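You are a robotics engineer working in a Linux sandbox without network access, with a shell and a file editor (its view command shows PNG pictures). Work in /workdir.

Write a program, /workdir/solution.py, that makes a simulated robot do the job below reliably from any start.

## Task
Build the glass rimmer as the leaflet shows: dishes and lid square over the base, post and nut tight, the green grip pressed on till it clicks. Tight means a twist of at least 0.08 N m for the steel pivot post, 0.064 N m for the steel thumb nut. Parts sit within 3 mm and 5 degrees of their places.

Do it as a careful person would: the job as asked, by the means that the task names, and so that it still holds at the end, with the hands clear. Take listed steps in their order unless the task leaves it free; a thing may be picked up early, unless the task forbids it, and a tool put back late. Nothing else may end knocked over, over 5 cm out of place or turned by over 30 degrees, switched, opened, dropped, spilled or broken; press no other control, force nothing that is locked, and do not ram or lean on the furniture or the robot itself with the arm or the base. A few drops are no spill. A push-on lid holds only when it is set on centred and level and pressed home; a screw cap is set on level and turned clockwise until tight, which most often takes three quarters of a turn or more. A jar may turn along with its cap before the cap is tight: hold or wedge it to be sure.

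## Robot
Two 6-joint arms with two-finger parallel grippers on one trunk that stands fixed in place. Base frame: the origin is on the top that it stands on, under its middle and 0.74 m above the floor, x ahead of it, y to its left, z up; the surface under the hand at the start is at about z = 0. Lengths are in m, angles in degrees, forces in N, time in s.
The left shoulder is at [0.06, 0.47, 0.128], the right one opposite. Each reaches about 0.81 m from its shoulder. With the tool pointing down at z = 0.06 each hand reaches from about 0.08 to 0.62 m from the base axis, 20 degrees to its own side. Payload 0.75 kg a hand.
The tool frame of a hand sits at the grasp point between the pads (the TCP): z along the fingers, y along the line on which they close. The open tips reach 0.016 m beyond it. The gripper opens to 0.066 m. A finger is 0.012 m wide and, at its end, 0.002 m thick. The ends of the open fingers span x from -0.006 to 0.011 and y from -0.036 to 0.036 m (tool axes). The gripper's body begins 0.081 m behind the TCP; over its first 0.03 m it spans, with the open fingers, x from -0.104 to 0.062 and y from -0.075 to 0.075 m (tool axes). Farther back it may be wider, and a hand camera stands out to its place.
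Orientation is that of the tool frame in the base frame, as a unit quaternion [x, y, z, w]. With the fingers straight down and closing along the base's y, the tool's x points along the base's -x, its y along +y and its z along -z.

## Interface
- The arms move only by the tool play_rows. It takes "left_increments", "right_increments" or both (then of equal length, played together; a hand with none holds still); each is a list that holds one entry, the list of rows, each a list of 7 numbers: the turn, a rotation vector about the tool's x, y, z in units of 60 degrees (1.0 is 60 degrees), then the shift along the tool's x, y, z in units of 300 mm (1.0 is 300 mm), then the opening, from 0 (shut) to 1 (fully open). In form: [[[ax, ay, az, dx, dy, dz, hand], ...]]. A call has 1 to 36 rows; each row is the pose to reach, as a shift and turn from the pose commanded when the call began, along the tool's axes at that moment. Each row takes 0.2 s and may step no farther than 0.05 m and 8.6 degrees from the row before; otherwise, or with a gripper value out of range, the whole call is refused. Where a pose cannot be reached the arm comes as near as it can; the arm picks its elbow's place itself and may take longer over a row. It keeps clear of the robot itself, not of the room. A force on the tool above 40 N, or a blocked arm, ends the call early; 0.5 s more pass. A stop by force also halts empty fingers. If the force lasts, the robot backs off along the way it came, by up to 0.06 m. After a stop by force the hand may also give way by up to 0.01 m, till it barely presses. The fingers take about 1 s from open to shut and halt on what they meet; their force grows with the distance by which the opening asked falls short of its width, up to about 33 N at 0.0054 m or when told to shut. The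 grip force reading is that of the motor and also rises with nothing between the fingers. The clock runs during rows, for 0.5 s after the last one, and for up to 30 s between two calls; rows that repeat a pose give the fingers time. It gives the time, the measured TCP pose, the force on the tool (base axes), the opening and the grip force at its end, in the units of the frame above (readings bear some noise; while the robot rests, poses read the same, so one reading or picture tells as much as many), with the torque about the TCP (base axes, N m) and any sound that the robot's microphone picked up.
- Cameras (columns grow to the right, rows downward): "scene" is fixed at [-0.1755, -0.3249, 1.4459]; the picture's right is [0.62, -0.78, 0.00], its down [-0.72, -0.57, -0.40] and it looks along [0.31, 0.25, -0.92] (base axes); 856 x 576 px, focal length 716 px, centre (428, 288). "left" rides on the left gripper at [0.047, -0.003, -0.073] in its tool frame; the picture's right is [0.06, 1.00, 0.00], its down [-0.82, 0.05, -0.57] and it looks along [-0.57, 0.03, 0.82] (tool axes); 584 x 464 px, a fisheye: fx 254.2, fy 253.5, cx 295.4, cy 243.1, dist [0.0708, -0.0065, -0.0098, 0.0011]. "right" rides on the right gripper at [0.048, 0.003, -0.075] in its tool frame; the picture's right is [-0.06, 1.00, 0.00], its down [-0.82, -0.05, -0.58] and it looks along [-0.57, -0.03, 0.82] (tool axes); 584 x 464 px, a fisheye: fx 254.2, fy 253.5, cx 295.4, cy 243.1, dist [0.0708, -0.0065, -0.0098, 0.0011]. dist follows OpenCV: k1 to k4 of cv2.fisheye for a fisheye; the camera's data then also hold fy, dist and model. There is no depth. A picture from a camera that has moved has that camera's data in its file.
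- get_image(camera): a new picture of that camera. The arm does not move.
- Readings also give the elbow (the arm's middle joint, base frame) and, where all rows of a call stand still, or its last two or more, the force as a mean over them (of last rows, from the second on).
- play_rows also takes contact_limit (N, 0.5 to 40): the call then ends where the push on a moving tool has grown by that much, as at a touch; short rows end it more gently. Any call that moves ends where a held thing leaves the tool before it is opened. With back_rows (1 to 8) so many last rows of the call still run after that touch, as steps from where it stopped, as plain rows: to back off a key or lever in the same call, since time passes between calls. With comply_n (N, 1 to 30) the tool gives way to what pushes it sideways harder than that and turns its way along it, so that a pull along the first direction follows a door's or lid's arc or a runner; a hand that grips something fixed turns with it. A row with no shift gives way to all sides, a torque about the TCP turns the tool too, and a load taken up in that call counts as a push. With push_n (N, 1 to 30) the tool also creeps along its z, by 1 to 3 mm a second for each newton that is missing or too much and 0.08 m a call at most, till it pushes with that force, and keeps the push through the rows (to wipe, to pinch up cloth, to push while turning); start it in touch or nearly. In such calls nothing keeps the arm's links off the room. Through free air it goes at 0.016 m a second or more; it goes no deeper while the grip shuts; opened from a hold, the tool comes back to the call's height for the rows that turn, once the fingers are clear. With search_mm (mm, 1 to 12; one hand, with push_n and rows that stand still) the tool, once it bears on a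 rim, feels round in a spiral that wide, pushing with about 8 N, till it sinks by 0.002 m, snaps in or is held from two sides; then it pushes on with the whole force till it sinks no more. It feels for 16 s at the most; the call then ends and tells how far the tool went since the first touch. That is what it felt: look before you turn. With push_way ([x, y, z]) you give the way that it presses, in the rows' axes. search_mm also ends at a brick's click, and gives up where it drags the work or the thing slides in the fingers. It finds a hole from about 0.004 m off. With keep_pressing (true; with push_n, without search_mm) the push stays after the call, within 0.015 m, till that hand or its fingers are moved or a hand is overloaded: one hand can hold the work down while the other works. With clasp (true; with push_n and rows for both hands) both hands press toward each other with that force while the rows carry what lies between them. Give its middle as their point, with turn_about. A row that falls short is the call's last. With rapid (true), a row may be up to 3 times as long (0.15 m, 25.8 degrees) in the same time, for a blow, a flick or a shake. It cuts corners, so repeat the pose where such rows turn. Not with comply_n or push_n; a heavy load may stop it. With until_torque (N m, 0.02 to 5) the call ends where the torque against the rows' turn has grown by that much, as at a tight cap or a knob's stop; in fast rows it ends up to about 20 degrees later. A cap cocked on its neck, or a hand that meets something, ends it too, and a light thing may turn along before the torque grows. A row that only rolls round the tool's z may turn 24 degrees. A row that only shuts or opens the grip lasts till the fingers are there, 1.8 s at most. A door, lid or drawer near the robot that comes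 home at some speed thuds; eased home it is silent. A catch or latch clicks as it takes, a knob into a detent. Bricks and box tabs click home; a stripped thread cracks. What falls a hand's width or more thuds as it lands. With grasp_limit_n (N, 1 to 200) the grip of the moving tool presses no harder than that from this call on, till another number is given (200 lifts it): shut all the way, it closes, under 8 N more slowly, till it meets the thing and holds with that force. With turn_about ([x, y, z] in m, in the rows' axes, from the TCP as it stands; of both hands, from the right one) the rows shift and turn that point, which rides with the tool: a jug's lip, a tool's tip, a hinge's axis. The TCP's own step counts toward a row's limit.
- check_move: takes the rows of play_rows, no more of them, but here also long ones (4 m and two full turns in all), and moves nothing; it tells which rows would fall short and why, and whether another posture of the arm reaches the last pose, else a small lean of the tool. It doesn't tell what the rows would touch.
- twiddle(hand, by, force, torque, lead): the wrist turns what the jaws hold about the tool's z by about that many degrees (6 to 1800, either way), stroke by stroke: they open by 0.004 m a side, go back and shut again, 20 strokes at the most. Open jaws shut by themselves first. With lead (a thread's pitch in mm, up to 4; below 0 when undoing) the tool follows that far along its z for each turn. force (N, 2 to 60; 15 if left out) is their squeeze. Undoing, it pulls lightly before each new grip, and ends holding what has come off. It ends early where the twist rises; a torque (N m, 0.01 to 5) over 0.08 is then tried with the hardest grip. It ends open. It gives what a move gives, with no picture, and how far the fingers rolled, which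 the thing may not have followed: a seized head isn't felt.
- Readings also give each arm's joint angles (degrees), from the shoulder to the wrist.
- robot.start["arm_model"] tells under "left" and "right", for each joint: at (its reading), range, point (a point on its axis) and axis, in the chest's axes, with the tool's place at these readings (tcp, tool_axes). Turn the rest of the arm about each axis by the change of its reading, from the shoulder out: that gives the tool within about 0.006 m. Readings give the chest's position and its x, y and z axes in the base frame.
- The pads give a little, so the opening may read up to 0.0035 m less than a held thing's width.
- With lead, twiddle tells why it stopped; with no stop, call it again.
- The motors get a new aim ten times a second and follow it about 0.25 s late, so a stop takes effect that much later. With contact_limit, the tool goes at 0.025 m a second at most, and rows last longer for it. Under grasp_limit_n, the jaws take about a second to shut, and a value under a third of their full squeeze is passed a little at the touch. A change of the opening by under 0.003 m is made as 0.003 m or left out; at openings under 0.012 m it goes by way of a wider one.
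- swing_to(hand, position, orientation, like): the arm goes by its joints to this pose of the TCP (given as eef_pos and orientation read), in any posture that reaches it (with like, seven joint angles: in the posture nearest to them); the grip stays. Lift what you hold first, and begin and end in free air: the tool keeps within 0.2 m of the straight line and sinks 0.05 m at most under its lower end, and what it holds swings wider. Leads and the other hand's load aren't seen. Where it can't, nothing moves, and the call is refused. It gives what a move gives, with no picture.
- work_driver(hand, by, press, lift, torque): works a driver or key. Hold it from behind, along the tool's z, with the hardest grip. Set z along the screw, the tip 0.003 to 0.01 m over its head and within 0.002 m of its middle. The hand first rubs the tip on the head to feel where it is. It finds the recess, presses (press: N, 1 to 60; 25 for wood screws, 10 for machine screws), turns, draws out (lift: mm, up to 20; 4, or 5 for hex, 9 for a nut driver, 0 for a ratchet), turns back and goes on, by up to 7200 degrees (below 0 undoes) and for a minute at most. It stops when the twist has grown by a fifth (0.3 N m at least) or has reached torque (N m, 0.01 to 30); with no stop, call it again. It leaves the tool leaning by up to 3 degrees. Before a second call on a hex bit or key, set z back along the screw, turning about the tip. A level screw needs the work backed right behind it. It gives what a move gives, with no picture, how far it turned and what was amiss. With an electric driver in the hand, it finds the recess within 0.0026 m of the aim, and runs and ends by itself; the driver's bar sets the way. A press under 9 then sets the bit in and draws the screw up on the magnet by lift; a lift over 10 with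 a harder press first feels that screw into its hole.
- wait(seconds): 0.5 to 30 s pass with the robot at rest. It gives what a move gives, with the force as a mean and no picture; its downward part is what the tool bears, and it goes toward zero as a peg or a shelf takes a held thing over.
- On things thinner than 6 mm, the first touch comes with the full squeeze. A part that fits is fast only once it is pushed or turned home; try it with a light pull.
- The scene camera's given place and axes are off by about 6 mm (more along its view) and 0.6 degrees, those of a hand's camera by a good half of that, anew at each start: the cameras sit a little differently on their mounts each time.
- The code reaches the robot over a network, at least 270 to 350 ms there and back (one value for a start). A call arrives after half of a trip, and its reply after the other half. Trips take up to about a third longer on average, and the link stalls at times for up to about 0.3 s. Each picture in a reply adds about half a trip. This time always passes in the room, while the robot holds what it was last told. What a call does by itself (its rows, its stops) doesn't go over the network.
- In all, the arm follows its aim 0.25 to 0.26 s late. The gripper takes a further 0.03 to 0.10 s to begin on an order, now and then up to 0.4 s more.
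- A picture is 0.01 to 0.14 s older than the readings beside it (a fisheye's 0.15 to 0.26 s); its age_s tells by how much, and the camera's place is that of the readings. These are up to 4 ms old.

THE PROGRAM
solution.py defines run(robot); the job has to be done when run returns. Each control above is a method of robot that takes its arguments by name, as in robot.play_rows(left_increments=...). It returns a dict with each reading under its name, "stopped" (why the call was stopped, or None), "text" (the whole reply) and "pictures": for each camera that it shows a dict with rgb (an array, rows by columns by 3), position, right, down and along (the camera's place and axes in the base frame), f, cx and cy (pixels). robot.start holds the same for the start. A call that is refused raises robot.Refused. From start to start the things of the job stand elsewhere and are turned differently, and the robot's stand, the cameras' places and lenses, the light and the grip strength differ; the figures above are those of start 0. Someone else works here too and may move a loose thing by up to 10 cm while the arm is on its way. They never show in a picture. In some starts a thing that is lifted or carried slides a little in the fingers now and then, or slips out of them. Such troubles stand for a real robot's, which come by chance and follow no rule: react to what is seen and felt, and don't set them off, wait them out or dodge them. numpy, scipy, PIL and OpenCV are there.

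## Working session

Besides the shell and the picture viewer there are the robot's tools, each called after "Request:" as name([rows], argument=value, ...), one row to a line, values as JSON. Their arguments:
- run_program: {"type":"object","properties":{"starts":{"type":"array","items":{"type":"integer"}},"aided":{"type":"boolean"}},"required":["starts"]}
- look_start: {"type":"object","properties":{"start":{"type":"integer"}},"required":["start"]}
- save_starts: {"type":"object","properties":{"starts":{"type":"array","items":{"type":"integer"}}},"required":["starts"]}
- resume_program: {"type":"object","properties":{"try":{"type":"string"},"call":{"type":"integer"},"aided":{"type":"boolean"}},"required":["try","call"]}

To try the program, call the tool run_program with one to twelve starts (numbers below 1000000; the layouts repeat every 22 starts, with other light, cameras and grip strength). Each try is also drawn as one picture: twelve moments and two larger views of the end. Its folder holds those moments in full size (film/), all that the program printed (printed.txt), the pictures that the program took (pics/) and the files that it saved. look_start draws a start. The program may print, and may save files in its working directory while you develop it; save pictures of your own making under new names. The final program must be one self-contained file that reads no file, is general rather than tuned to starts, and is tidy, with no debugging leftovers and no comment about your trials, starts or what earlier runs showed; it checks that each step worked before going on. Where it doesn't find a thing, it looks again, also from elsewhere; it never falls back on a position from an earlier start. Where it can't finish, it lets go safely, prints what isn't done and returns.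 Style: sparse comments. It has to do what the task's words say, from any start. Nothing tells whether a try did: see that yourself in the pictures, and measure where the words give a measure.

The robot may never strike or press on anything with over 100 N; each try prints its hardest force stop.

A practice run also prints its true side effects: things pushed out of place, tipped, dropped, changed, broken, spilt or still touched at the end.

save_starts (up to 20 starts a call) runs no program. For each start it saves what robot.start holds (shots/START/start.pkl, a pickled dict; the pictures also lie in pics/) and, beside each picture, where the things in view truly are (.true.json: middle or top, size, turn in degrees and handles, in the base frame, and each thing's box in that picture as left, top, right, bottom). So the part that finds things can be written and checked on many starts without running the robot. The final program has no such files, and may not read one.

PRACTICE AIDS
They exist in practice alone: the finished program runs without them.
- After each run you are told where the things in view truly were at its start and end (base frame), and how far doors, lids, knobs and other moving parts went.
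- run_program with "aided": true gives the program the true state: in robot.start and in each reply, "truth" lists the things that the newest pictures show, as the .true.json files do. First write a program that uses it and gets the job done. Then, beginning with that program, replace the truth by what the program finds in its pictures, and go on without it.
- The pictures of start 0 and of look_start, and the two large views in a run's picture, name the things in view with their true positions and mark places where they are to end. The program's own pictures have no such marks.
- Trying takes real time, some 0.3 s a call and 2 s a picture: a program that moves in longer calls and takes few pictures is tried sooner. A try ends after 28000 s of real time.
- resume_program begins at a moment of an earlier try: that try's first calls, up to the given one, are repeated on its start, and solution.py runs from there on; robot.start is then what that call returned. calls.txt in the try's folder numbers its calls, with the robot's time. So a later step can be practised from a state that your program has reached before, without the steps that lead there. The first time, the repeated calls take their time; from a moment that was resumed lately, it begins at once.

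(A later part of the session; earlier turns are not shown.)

View /workdir/tmp/m0.png

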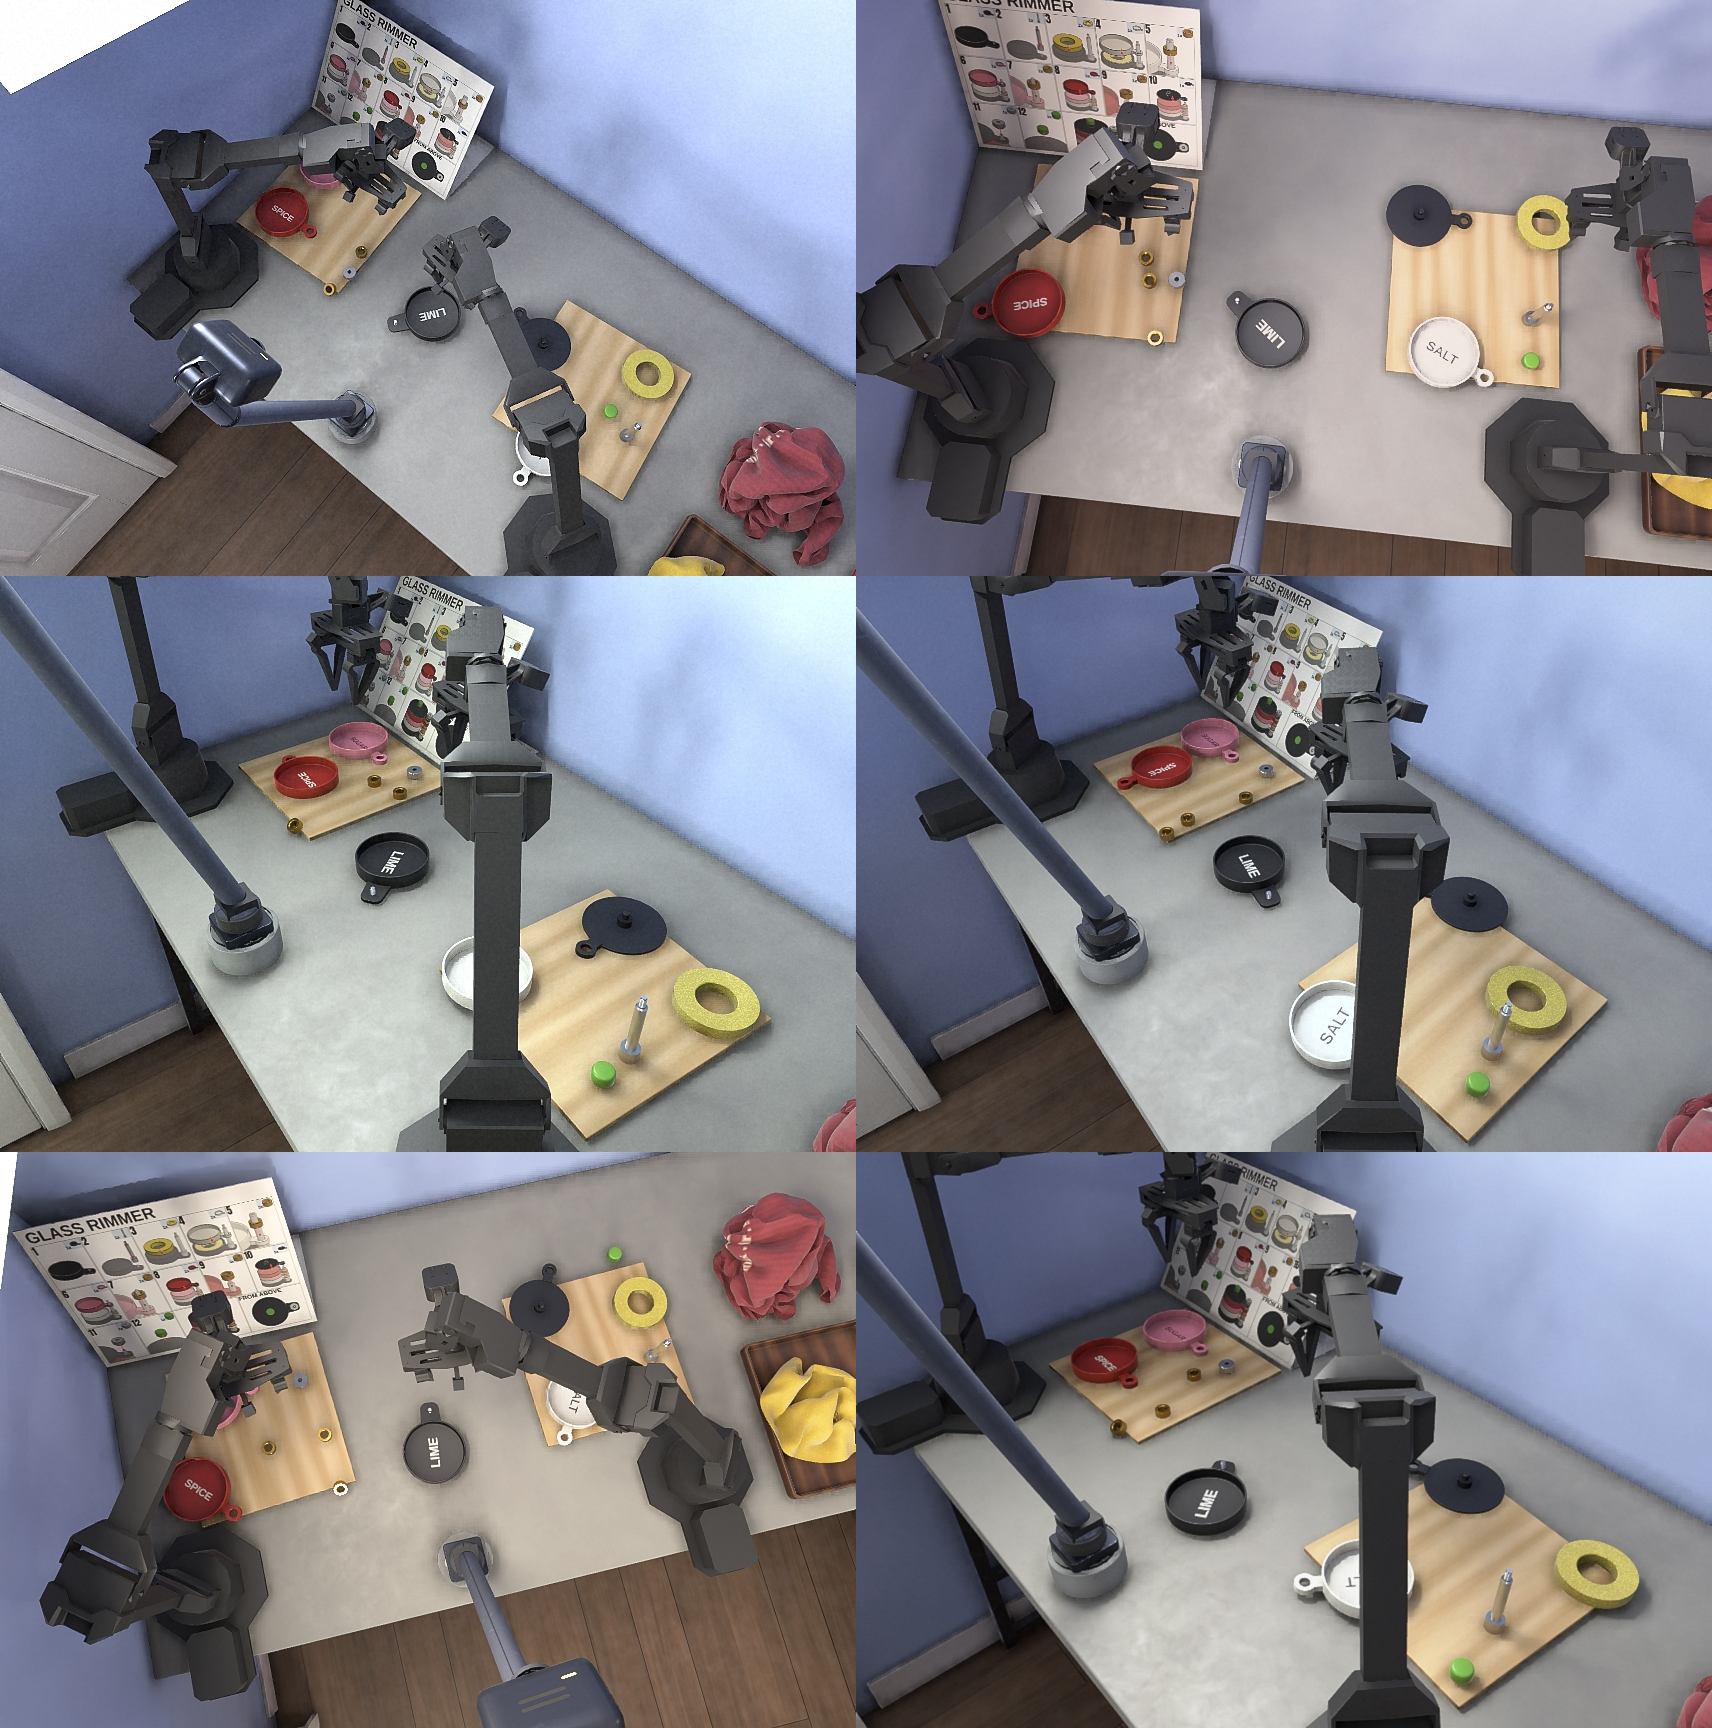

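```bash
cd /workdir; cat > tmp/lay.py <<'E'
import json,pickle,numpy as np,cv2
col={'black rimmer base':(0,0,0),'yellow sponge ring':(0,200,220),'white salt dish':(180,180,180),'brass spacer':(0,120,180),'pink sugar dish':(200,150,255),'red spice dish':(0,0,220),'black rimmer lid':(90,40,40),'steel pivot post':(200,100,0),'steel thumb nut':(255,0,0),'green lid grip':(0,200,0)}
ims=[]
S=520
for s in range(22):
    im=np.full((int(.7*S),int(1.2*S),3),255,np.uint8)
    P=lambda x,y:(int((.6-y)*S),int((.68-x)*S))
    th=json.load(open(f'shots/{s}/pics/000_scene.true.json'))['things']
    for x in th:
        if 'board' in x['name'] or 'leaflet' in x['name']:
            c=x['centre'];a=np.radians(x['yaw']);u=np.array([np.cos(a),np.sin(a)]);v=np.array([-u[1],u[0]])
            pts=[P(*(np.array(c[:2])+i*u*x['size'][0]/2+j*v*x['size'][1]/2)) for i,j in((1,1),(1,-1),(-1,-1),(-1,1))]
            cv2.polylines(im,[np.array(pts)],True,(100,160,200),1)
    for x in th:
        if x['name'] in col:
            c=np.array(x['centre'][:2]);a=np.radians(x['yaw']);u=np.array([np.cos(a),np.sin(a)])
            sz=x['size']
            if sz[0]>.15:
                cc=c-u*(sz[0]/2-.06)
                cv2.circle(im,P(*cc),int(.06*S),col[x['name']],2)
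                cv2.circle(im,P(*(c+u*(sz[0]/2-.016))),int(.016*S),col[x['name']],2)
            else: cv2.circle(im,P(*c),int(sz[0]/2*S),col[x['name']],2)
            if x['tilt'] or (x['foot_top_z'][0]<.005 and 'base' not in x['name']): cv2.putText(im,f"t{x['tilt']}",P(*c),0,.5,(0,0,255),1)
    for y in (.47,-.47): cv2.circle(im,P(.06,y),int(.1*S),(0,0,0),1)
    cv2.putText(im,str(s),(300,30),0,1,(0,0,0),2)
    ims.append(im)
ims+= [ims[0]*0]*2
cv2.imwrite('tmp/lay0.png',np.vstack([np.hstack(ims[i*3:i*3+3]) for i in range(4)]))
cv2.imwrite('tmp/lay1.png',np.vstack([np.hstack(ims[i*3:i*3+3]) for i in range(4,8)]))
E
python3 tmp/lay.py; python3 -c "
from PIL import Image
im=Image.open('shots/4/pics/000_scene.png').crop((0,10,330,230)).resize((1650,1100),Image.LANCZOS);im.save('tmp/l.png')"
```

```text
(no output)
```

View /workdir/tmp/lay0.png

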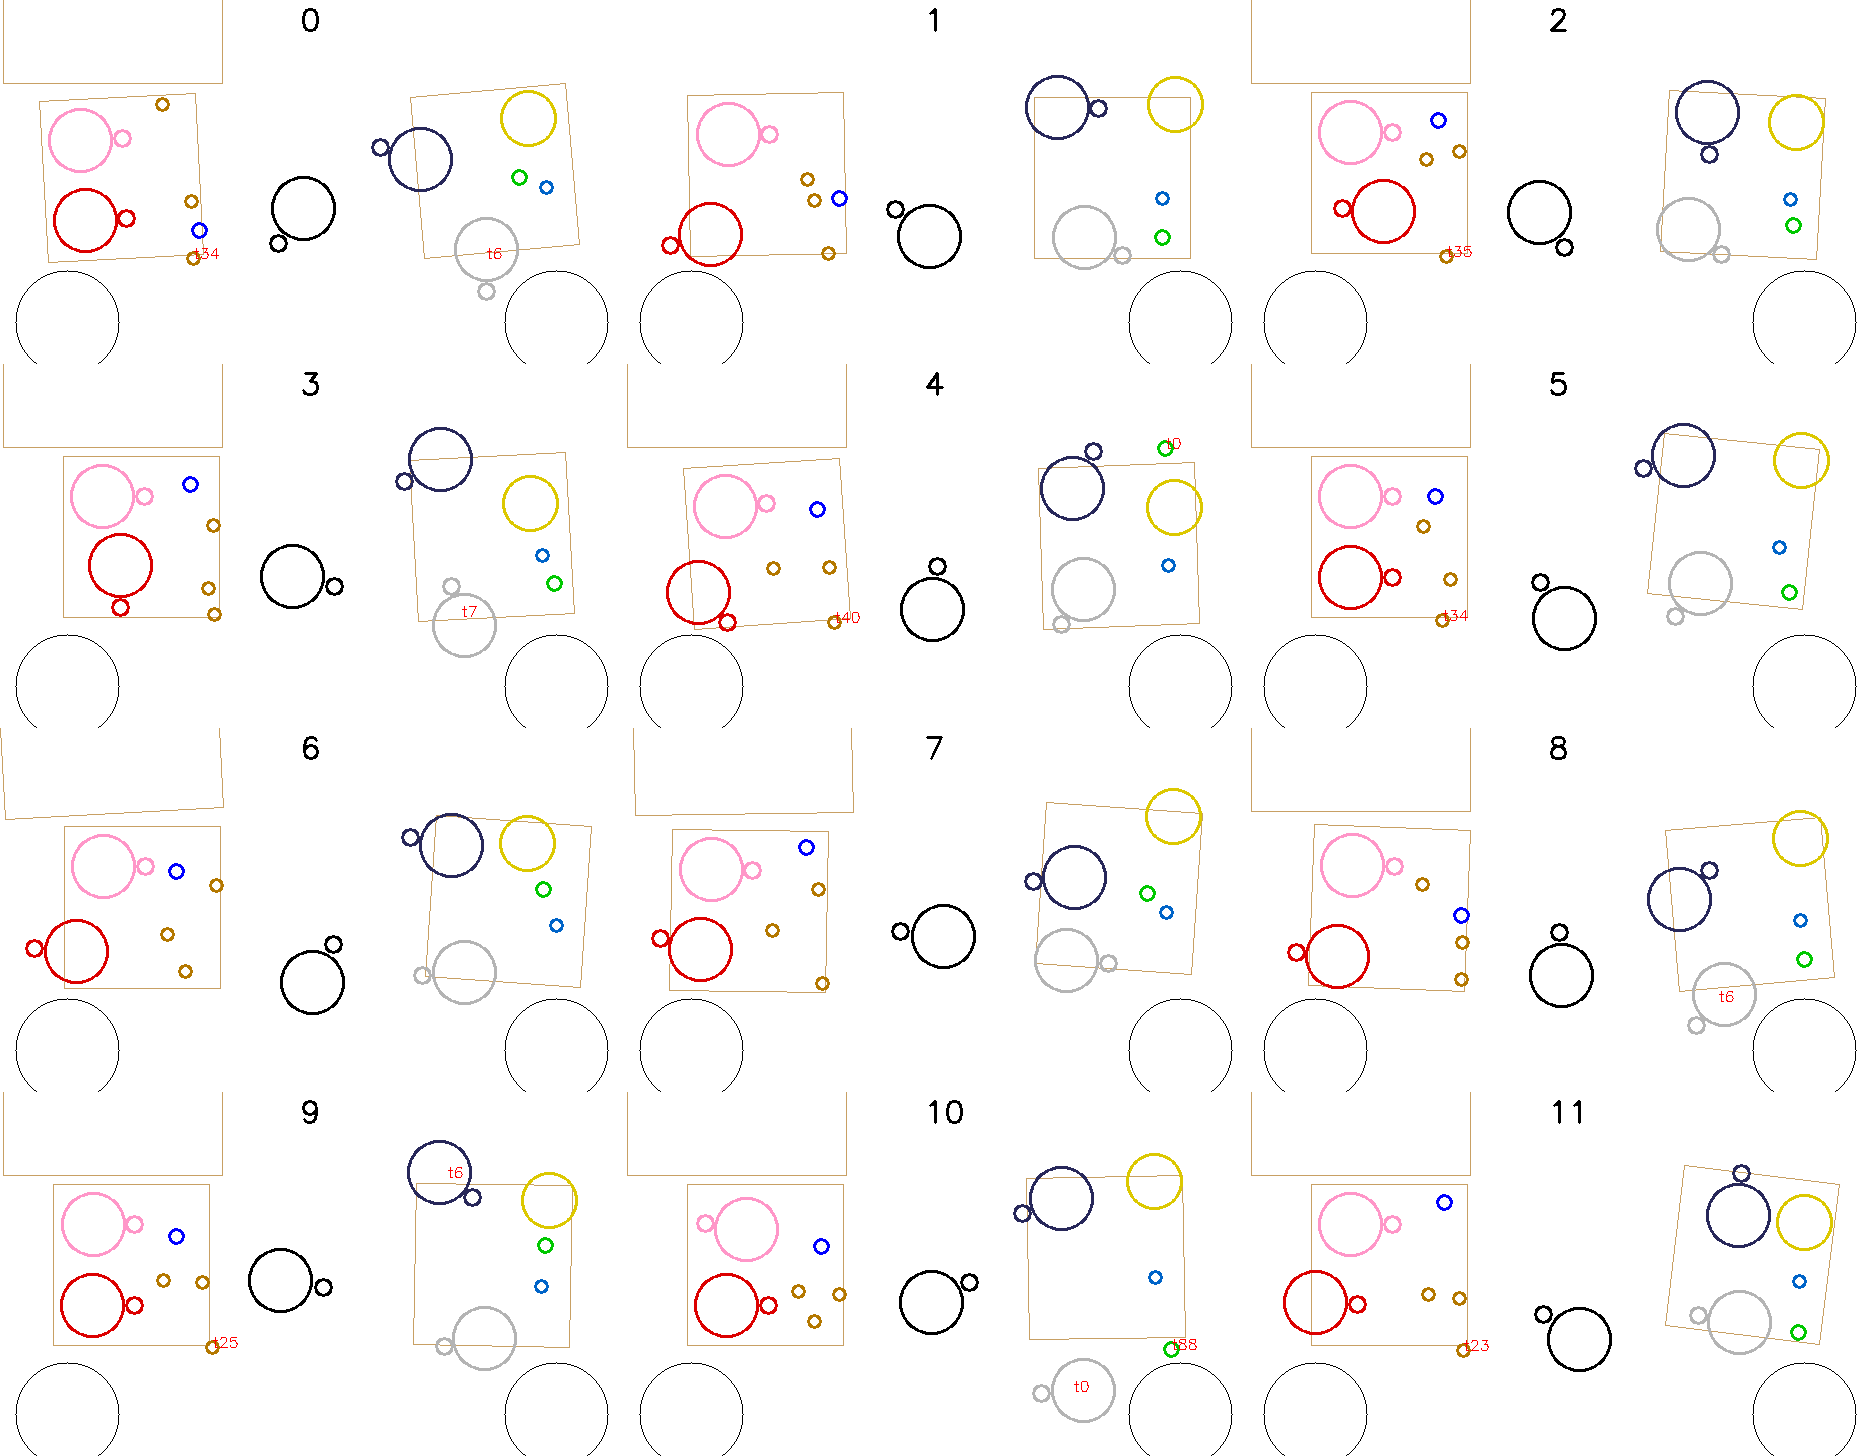

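View /workdir/tmp/lay1.png

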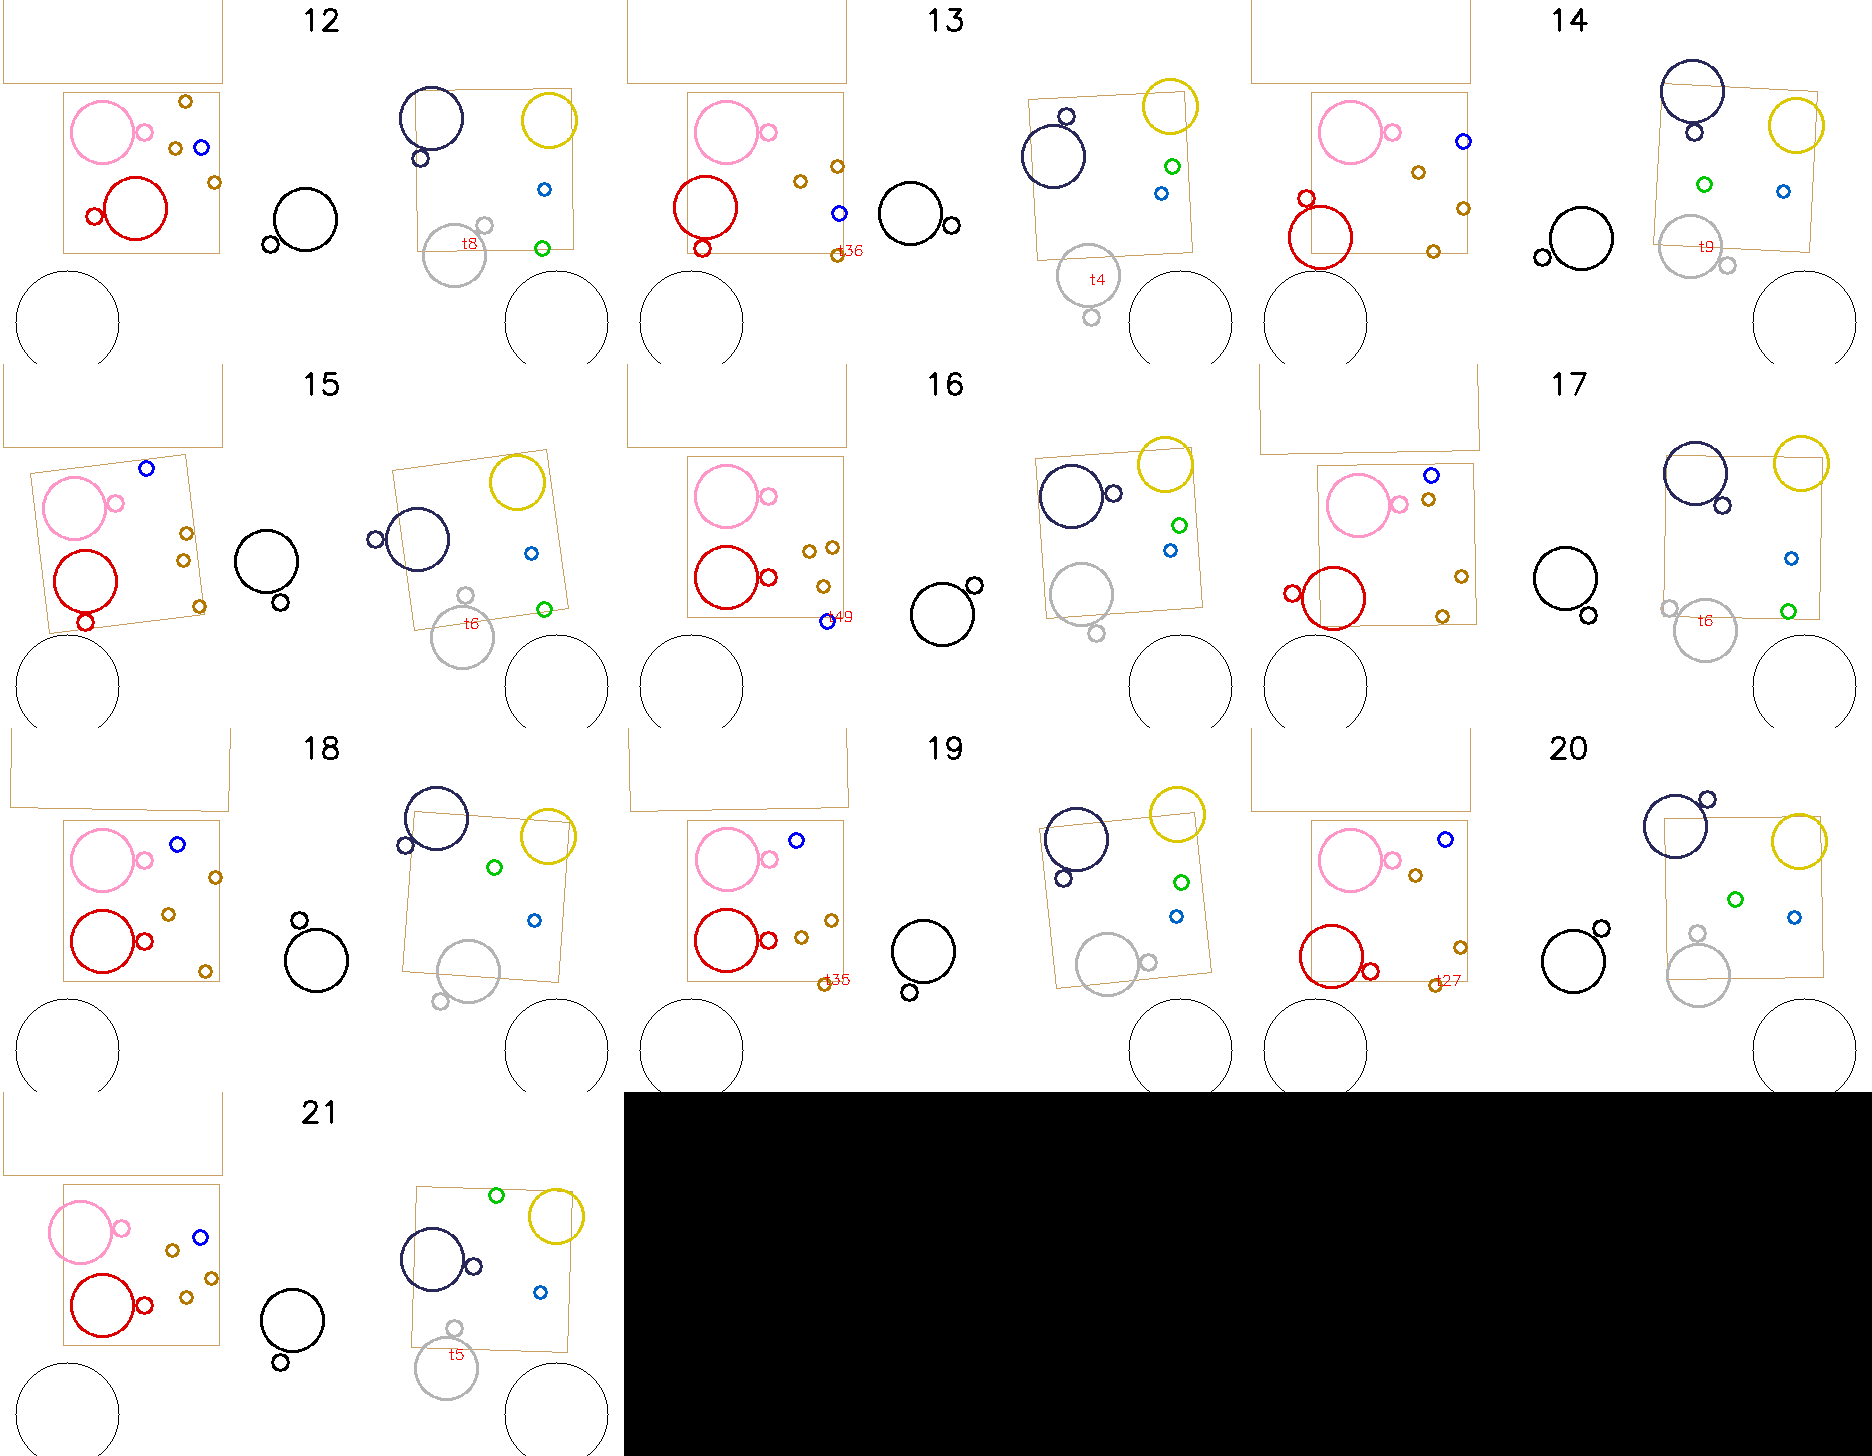

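View /workdir/tmp/l.png

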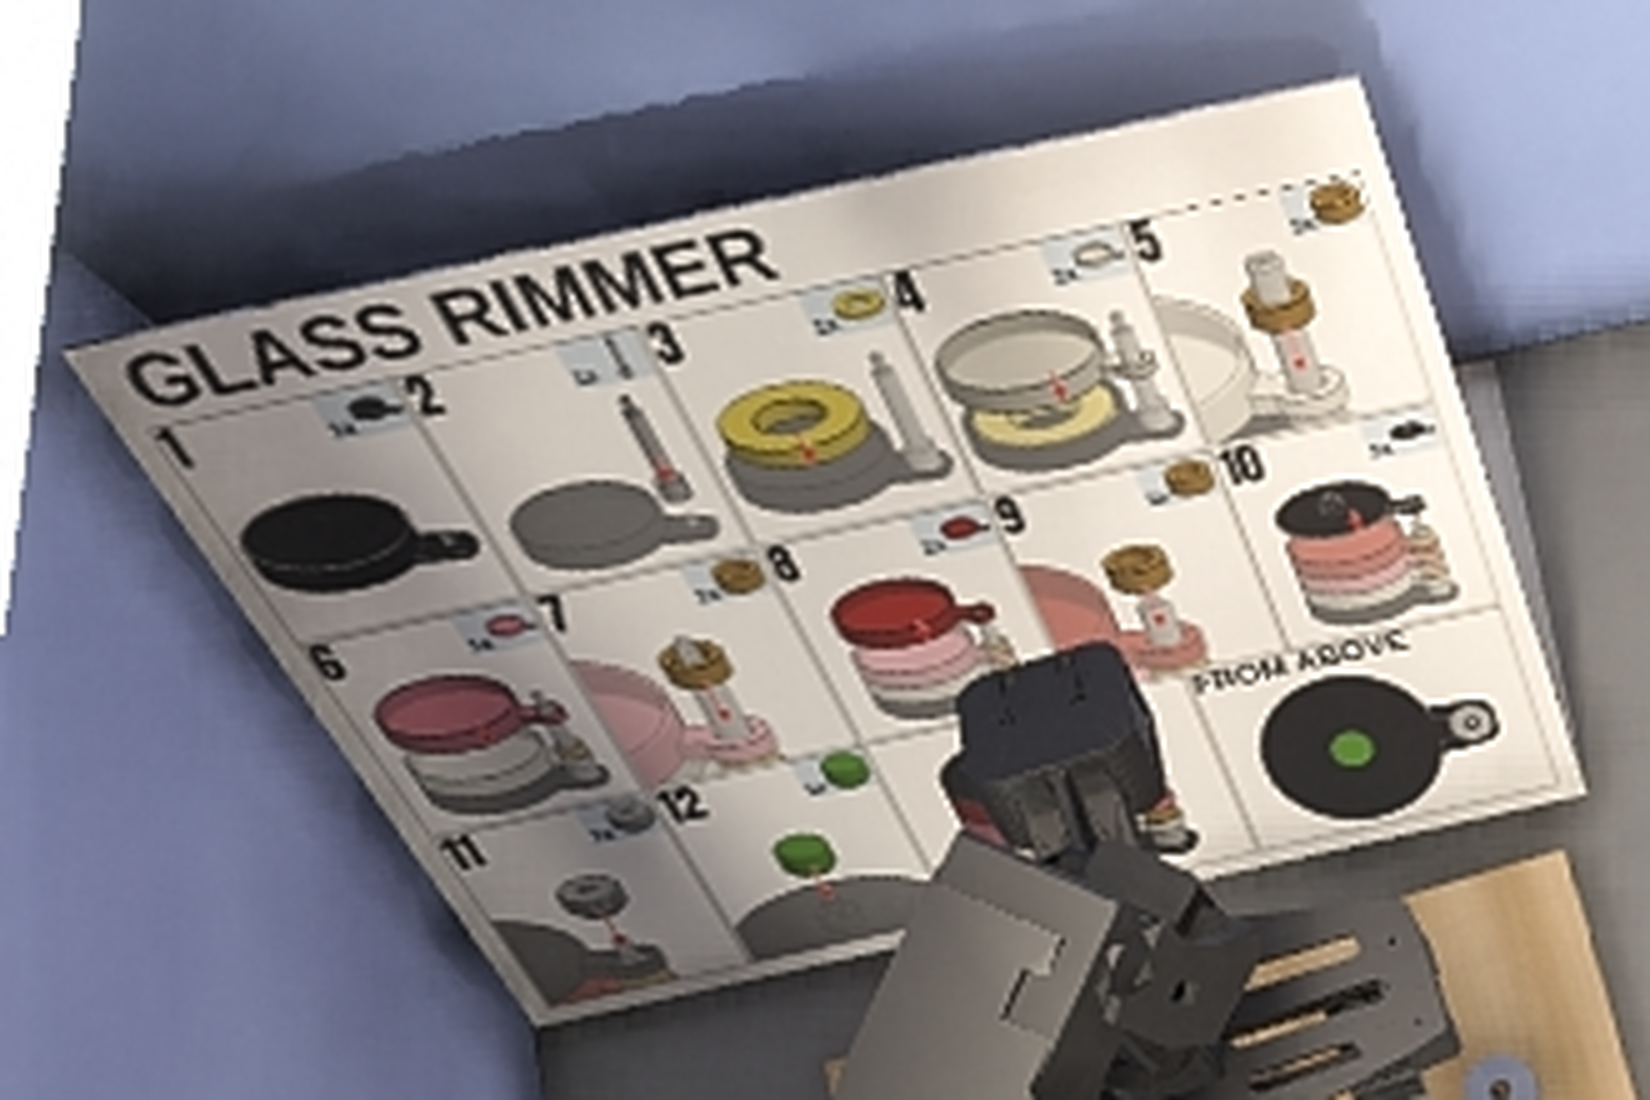

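```bash
cd /workdir; mkdir -p src; cat > solution.py <<'E'
import numpy as np, pickle, time
from scipy.spatial.transform import Rotation as Rot
LOG=[]
def down(yaw=0,pitch=0):
    return (Rot.from_euler('z',yaw,degrees=True)*Rot.from_euler('y',180-pitch,degrees=True)).as_matrix()
def run(robot):
    st={'r':robot.start}
    def pose(h):
        r=st['r']; return np.array(r[h+'_eef_pos']),Rot.from_quat(r[h+'_orientation']).as_matrix()
    def log(tag,r):
        LOG.append((tag,{k:(v if k!='pictures' else {c:dict(p) for c,p in v.items()}) for k,v in r.items()}))
    def move(h,p,R,g=1,tag=''):
        p0,R0=pose(h)
        d=R0.T@(np.array(p)-p0); w=Rot.from_matrix(R0.T@R).as_rotvec(degrees=True)
        n=int(max(np.linalg.norm(d)/.03,np.linalg.norm(w)/7))+1
        rows=[[*(w*k/n/60),*(d*k/n/.3),g] for k in range(1,n+1)]
        rows=[[float(x) for x in r] for r in rows]
        t=time.time()
        r=robot.play_rows(**{h+'_increments':[rows]})
        st['r']=r
        p1,R1=pose(h)
        print(tag,h,n,'err',np.round((p1-p)*1000,1),np.round(Rot.from_matrix(R1@R.T).as_rotvec(degrees=True),2),r['stopped'],list(r['pictures']),r['clock'],round(time.time()-t,2),r[h+'_force'])
        return r
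    def pic(c,tag):
        t=time.time()
        r=robot.get_image(camera=c); log(tag,r); print('pic',tag,list(r.keys()),round(time.time()-t,2))
        return r
    print(robot.start['truth'])
    T={x['name']:np.array(x['centre']) for x in robot.start['truth']['things'] if 'centre' in x} if isinstance(robot.start['truth'],dict) else {x['name']:np.array(x['centre']) for x in robot.start['truth'] if 'centre' in x}
    r=move('left',[.40,.38,.2],down(0,60)); print(r['text']); print(r.keys())
    r=pic('left','leaf0'); print(r['text'])
    move('left',[.47,.30,.17],down(0,70)); pic('left','leaf1')
    move('left',[.47,.46,.17],down(0,70)); pic('left','leaf2')
    move('left',[.33,.25,.15],down(0,0))
    for i in range(4): move('left',[.31,.22,.05],down(0,0))
    pic('left','small')
    move('left',[.33,.25,.15],down(0,0))
    for i in range(2): move('left',[.275,.075,.05],down(0,0))
    pic('left','base0')
    move('left',[.26,.10,.05],down(-60,45)); pic('left','base1')
    move('left',[.3,.25,.2],down(0,0))
    move('right',[.35,-.40,.2],down(0,0))
    for i in range(2): move('right',[.33,-.435,.14],down(0,0))
    pic('right','post0')
    for i in range(2): move('right',[.32,-.37,.09],down(-90,35))
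    pic('right','post1')
    move('right',[.35,-.3,.2],down(0,0))
    move('right',[.47,-.24,.08],down(0,0)); pic('right','lid0')
    move('right',[.42,-.24,.06],down(0,45)); pic('right','lid1')
    move('right',[.35,-.3,.2],down(0,0))
    move('right',[.22,-.32,.08],down(0,0)); pic('right','salt')
    pic('scene','sc')
    pickle.dump(LOG,open('log.pkl','wb'))
E
```

```text
(no output)
```

Request:
run_program(starts=[1], aided=true)

```text
start 1: the program ran to its end; ended at 50 s after 35 calls; force stops 0; side effects: none; picture: runs/004_start1/film.png
truly, at the start (base frame, m): black rimmer base middle [0.237, 0.028, 0.013], turned 51.0 degrees; yellow sponge ring middle [0.48, -0.46, 0.018], turned 131.0 degrees; white salt dish middle [0.215, -0.302, 0.02], turned -116.0 degrees; brass spacer middle [0.294, 0.234, 0.015], turned -99.0 degrees; pink sugar dish middle [0.421, 0.382, 0.02], turned -89.0 degrees; brass spacer middle [0.335, 0.247, 0.015], turned -176.0 degrees; red spice dish middle [0.225, 0.451, 0.02], turned 106.0 degrees; brass spacer middle [0.193, 0.207, 0.015], turned -9.0 degrees; black rimmer lid middle [0.472, -0.251, 0.022], turned -91.0 degrees; steel pivot post middle [0.299, -0.435, 0.062], turned -180.0 degrees; steel thumb nut middle [0.299, 0.185, 0.018], turned -99.0 degrees; green lid grip middle [0.224, -0.436, 0.019], turned -180.0 degrees; right rimmer board middle [0.338, -0.34, 0.011], turned -90.0 degrees; red t-shirt middle [0.429, -0.732, 0.042], its own corners (two of the hem, then the upper outer ends) [[0.306, -0.734, 0.004], [0.444, -0.712, 0.001], [0.337, -0.858, 0.002], [0.356, -0.67, 0.001]], the middle of its top edge [0.558, -0.762, 0.004], 13% lying open; left rimmer board middle [0.344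, 0.325, 0.005], turned -89.0 degrees; yellow glass cloth middle [0.124, -0.73, 0.028], its own corners [[0.156, -0.822, 0.008], [0.029, -0.761, 0.011], [0.025, -0.785, 0.007], [0.213, -0.728, 0.007]], 29% lying open
truly, at the end (base frame, m): black rimmer base middle [0.237, 0.028, 0.013], turned 51.0 degrees; yellow sponge ring middle [0.48, -0.46, 0.018], turned 131.0 degrees; white salt dish middle [0.215, -0.302, 0.02], turned -116.0 degrees; brass spacer middle [0.294, 0.234, 0.015], turned -99.0 degrees; pink sugar dish middle [0.421, 0.382, 0.02], turned -89.0 degrees; brass spacer middle [0.335, 0.247, 0.015], turned -176.0 degrees; red spice dish middle [0.225, 0.451, 0.02], turned 106.0 degrees; brass spacer middle [0.193, 0.207, 0.015], turned -9.0 degrees; black rimmer lid middle [0.472, -0.251, 0.022], turned -91.0 degrees; steel pivot post middle [0.299, -0.435, 0.062], turned -179.0 degrees; steel thumb nut middle [0.299, 0.185, 0.018], turned -99.0 degrees; green lid grip middle [0.224, -0.436, 0.019], turned -180.0 degrees; right rimmer board middle [0.338, -0.34, 0.011], turned -90.0 degrees; left rimmer board middle [0.344, 0.325, 0.005], turned -89.0 degrees; yellow glass cloth middle [0.124, -0.73, 0.028], its own corners [[0.156, -0.822, 0.008], [0.029, -0.761, 0.011], [0.025, -0.785, 0.007], [0.213, -0.728, 0.007]], 29% lying open

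pic leaf1 ['stopped', 'text', 'taken', 'truth', 'pictures'] 0.77
 left 6 err [ 4.8 -4.5 -1.1] [-0.57 -0.3   0.02] None [] 7.1 1.33 [8.0, -1.5, -2.9]
pic leaf2 ['stopped', 'text', 'taken', 'truth', 'pictures'] 0.87
 left 11 err [-2.1  4.9 -1.8] [ 0.69 -0.8   0.11] None [] 11.0 2.43 [-4.8, 4.8, -2.2]
 left 4 err [ 4.  -3.7  3.9] [-0.34 -0.46 -0.23] None [] 12.6 1.09 [1.4, -0.4, 3.1]
 left 1 err [-1.   0.2 -2.2] [ 0.34  0.46 -0.11] None [] 13.6 0.84 [2.4, -1.0, 1.0]
 left 1 err [-2.   0.6 -2.6] [0.34 0.57 0.  ] None [] 14.6 0.64 [2.8, -2.2, -1.9]
 left 1 err [-1.   0.2 -2.6] [ 0.23  0.34 -0.23] None [] 15.7 0.68 [4.8, -3.9, -3.0]
pic small ['stopped', 'text', 'taken', 'truth', 'pictures'] 0.92
 left 4 err [-3.   0.1 -1.1] [-0.    0.34  0.23] None [] 17.8 1.19 [-0.4, -1.7, -4.5]
 left 7 err [4.1 5.3 6.7] [ 0.   -1.15 -0.11] None [] 20.0 1.63 [-4.0, 8.4, -0.2]
 left 1 err [ 2.6 -1.  -0.4] [-0.   -0.34  0.11] None [] 21.0 0.73 [-5.0, 9.5, -0.4]
pic base0 ['stopped', 'text', 'taken', 'truth', 'pictures'] 0.82
 left 11 err [-2.2 -7.7 -2.7] [1.88 3.49 4.15] None [] 24.7 2.1 [3.0, -7.5, -2.8]
pic base1 ['stopped', 'text', 'taken', 'truth', 'pictures'] 1.21
 left 10 err [ -42.6 -156.1 -151.1] [-22.11 -37.18 -52.  ] None [] 26.2 0.77 [3.0, -8.1, -3.7]
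 right 3 err [ 3.1 -2.2 -1.1] [-0.23  0.23 -0.11] None [] 27.6 0.91 [8.4, 1.1, 1.6]
 right 3 err [-2.3  3.8  0.3] [-0.11 -0.11  0.34] None [] 29.0 0.91 [6.4, 2.9, 0.4]
 right 1 err [-1.9 -1.2 -0.4] [ 0.23 -0.11  0.  ] None [] 30.1 0.66 [0.2, 1.5, -0.4]
pic post0 ['stopped', 'text', 'taken', 'truth', 'pictures'] 1.09
 right 14 err [ 2.  -4.4  1.5] [-0.31 -0.28 -0.08] None [] 34.1 3.34 [-4.5, -5.5, 0.2]
 right 1 err [ 0.5 -0.1  0.4] [-0.31  0.13 -0.38] None [] 35.2 0.66 [-4.7, -5.8, -0.7]
pic post1 ['stopped', 'text', 'taken', 'truth', 'pictures'] 1.16
 right 14 err [-2.8  2.  -3. ] [-0.11 -0.11  0.34] None [] 39.3 2.44 [-7.2, -2.2, -3.0]
 right 6 err [-0.7  2.1  3.1] [-0.11  0.34  0.34] None [] 41.3 1.33 [-9.5, -4.3, -1.0]
pic lid0 ['stopped', 'text', 'taken', 'truth', 'pictures'] 1.07
 right 7 err [ 5.8 -2.5 -4.1] [ 0.2   0.18 -0.79] None [] 44.1 1.72 [8.3, 4.1, -2.8]
pic lid1 ['stopped', 'text', 'taken', 'truth', 'pictures'] 0.86
 right 7 err [-5.4  1.5 -2.9] [-0.46 -0.23  0.69] None [] 46.8 1.6 [-3.5, -1.0, -3.8]
 right 6 err [4.7 1.6 5.2] [ 0.46 -0.57 -0.23] None [] 48.8 1.53 [6.4, 3.3, -0.2]
pic salt ['stopped', 'text', 'taken', 'truth', 'pictures'] 0.84
pic sc ['stopped', 'text', 'taken', 'truth', 'pictures'] 0.88
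```

```bash
cd /workdir; ls runs/004_start1 runs/004_start1/pics; head -c 5000 runs/004_start1/printed.txt | tail -c 2800; echo; cat runs/004_start1/calls.txt | cut -c1-200 | head -20
```

```text
runs/004_start1:
calls.txt
film
film.png
log.pkl
pics
printed.txt
solution.py

runs/004_start1/pics:
000_left.json
000_left.png
000_right.json
000_right.png
000_scene.json
000_scene.png
002_left.json
002_left.png
004_left.json
004_left.png
007_left.json
007_left.png
014_left.json
014_left.png
019_left.json
019_left.png
022_left.json
022_left.png
028_right.json
028_right.png
032_right.json
032_right.png
036_right.json
036_right.png
038_right.json
038_right.png
042_right.json
042_right.png
043_scene.json
043_scene.png
]], 'lies_open': 0.13, 'neck': [0.558, -0.762, 0.004]}, {'name': 'left rimmer board', 'centre': [0.344, 0.325, 0.005], 'size': [0.3, 0.31, 0.009], 'yaw': -89.0, 'tilt': 0, 'foot_top_z': [0.0, 0.009]}, {'name': 'yellow glass cloth', 'centre': [0.124, -0.73, 0.028], 'corners': [[0.156, -0.822, 0.008], [0.212, -0.684, 0.035], [0.057, -0.638, 0.022], [0.025, -0.785, 0.007]], 'top_z': 0.071, 'own_corners': [[0.156, -0.822, 0.008], [0.029, -0.761, 0.011], [0.025, -0.785, 0.007], [0.213, -0.728, 0.007]], 'lies_open': 0.29}]
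 left 9 err [-0.1 -2.  -2.4] [-0.68  0.51  0.27] None [] 2.5 1.88 [4.4, -3.1, 1.7]
clock: 2.5
left_eef_pos: [0.3999, 0.378, 0.1976]
left_orientation: [-0.005, 0.868, -0.004, 0.496]
left_force: [4.4, -3.1, 1.7]
left_wrist_torque: [0.03, 0.0, -0.01]
left_grip_width: 0.066
left_finger_force: 0.0
left_joint angles: [28.6, -26.8, 0.0, 141.1, -69.6, 26.0, 83.7]
left_elbow: [-0.0121, 0.5088, 0.4228]
right_eef_pos: [0.3949, -0.4689, 0.2023]
right_orientation: [0.0, 1.0, -0.002, -0.009]
right_force: [0.3, 0.3, 0.4]
right_wrist_torque: [-0.07, -0.05, 0.01]
right_grip_width: 0.066
right_finger_force: 0.0
right_joint angles: [0.3, -3.7, 0.0, 99.3, -0.2, 85.4, 0.3]
right_elbow: [0.1, -0.47, 0.4311]
left joints allow a turn about the tool's z of: [260.0, -90.0]
chest position: [-0.0, -0.0002, 0.128]
chest axes: [[1.0, 0.0, 0.0], [0.0, 1.0, 0.0], [0.0, 0.0, 1.0]]
dict_keys(['stopped', 'text', 'clock', 'left_eef_pos', 'left_orientation', 'left_force', 'left_wrist_torque', 'left_grip_width', 'left_finger_force', 'left_joint angles', 'left_elbow', 'right_eef_pos', 'right_orientation', 'right_force', 'right_wrist_torque', 'right_grip_width', 'right_finger_force', 'right_joint angles', 'right_elbow', "left joints allow a turn about the tool's z of", 'chest position', 'chest axes', 'truth', 'pictures'])
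pic leaf0 ['stopped', 'text', 'taken', 'truth', 'pictures'] 0.91
taken
 left 4 err [-3.6  5.2  0.5] [0.51 0.36 0.08] None [] 4.6 1.09 [-5.1, 5.1, 1.9]
pic leaf1 ['stopped', 'text', 'taken', 'truth', 'pictures'] 0.77
 left 6 err [ 4.8 -4.5 -1.1] [-0.57 -0.3   0.02] None [] 7.1 1.33 [8.0, -1.5, -2.9]
pic leaf2 ['stopped', 'text', 'taken', 'truth', 'pictures'] 0.87
 left 11 err [-2.1  4.9 -1.8] [ 0.69 -0.8   0.11] None [] 11.0 2.43 [-4.8, 4.8, -2.2]
 left 4 err [ 4.  -3.7  3.9] [-0.34 -0.46 -0.23] None [] 12.6 1.09 [1.4, -0.4, 3.1]
 left 1 err [-1.   0.2 -2.2] [ 0.34  0.46 -0.11] None [] 13.6 0.84 [2.4, -1.0, 1.0]
 left 1 err [-2.   0.6 -2.6] [0.34 0.57 0.  ] None [] 14.6 0.64 [2.8, -2.2, -1.9]
 left 1 err [-1.   0.2 -2.6] [ 0.23  0.34 -0.23] None [] 15.7 0.68 [4.8, -3.9, -3.0]
pic small ['stopped', 'text', 'taken', 'truth', 'pictures'] 0.92
 left 4 err [-3.   0.1 -1.1] [-0.    0.34  0.23] None [] 17.8 1.19 [-0.4, -1.7, -4.5]
 left 7 err [4.1 5.3 6.7] [ 0.   -1.
1 2.5 s play_rows
2 2.8 s get_image
3 4.6 s play_rows
4 4.9 s get_image
5 7.1 s play_rows
6 7.4 s get_image
7 11.0 s play_rows
8 12.6 s play_rows
9 13.6 s play_rows
10 14.6 s play_rows
11 15.7 s play_rows
12 16.0 s get_image
13 17.8 s play_rows
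14 20.0 s play_rows
15 21.0 s play_rows
16 21.4 s get_image
17 24.7 s play_rows
18 25.0 s get_image
19 26.2 s play_rows
20 27.6 s play_rows
```

```bash
cd /workdir; cat > tmp/mont.py <<'E'
import sys,cv2,numpy as np
# usage: mont.py out cols scale files...
out,cols,sc=sys.argv[1],int(sys.argv[2]),float(sys.argv[3])
ims=[]
for f in sys.argv[4:]:
    im=cv2.imread(f)
    if 'left' in f.split('/')[-1] or 'right' in f.split('/')[-1]: im=im[::-1,::-1].copy()
    im=cv2.resize(im,(int(584*sc),int(464*sc)),interpolation=cv2.INTER_CUBIC if sc>1 else cv2.INTER_AREA)
    cv2.putText(im,f.split('/')[-1][:-4],(3,14),0,.5,(0,255,255),1)
    ims.append(im)
while len(ims)%cols: ims.append(ims[0]*0)
cv2.imwrite(out,np.vstack([np.hstack(ims[i:i+cols]) for i in range(0,len(ims),cols)]))
E
P=runs/004_start1/pics; python3 tmp/mont.py tmp/a.png 2 1.5 $P/004_left.png $P/007_left.png $P/014_left.png $P/019_left.png;  python3 tmp/mont.py tmp/b.png 2 1.5 $P/022_left.png $P/028_right.png $P/032_right.png $P/036_right.png $P/038_right.png $P/042_right.png; python3 -c "
import pickle
L=pickle.load(open('runs/004_start1/log.pkl','rb'))
print(L[0][1]['text'],L[0][1]['taken'],{k:v for k,v in L[0][1]['pictures']['left'].items() if k!='rgb'})"
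```

```text
taken  {'position': array([0.3115, 0.3745, 0.1933]), 'right': array([-0.0251,  0.998 , -0.0578]), 'down': array([-0.0855,  0.0554,  0.9948]), 'along': array([0.996 , 0.0299, 0.0841]), 'f': 254.2, 'cx': 295.4, 'cy': 243.1, 'fy': 253.5, 'dist': array([ 0.0708, -0.0065, -0.0098,  0.0011]), 'model': 'fisheye', 'age_s': 0.208}
```

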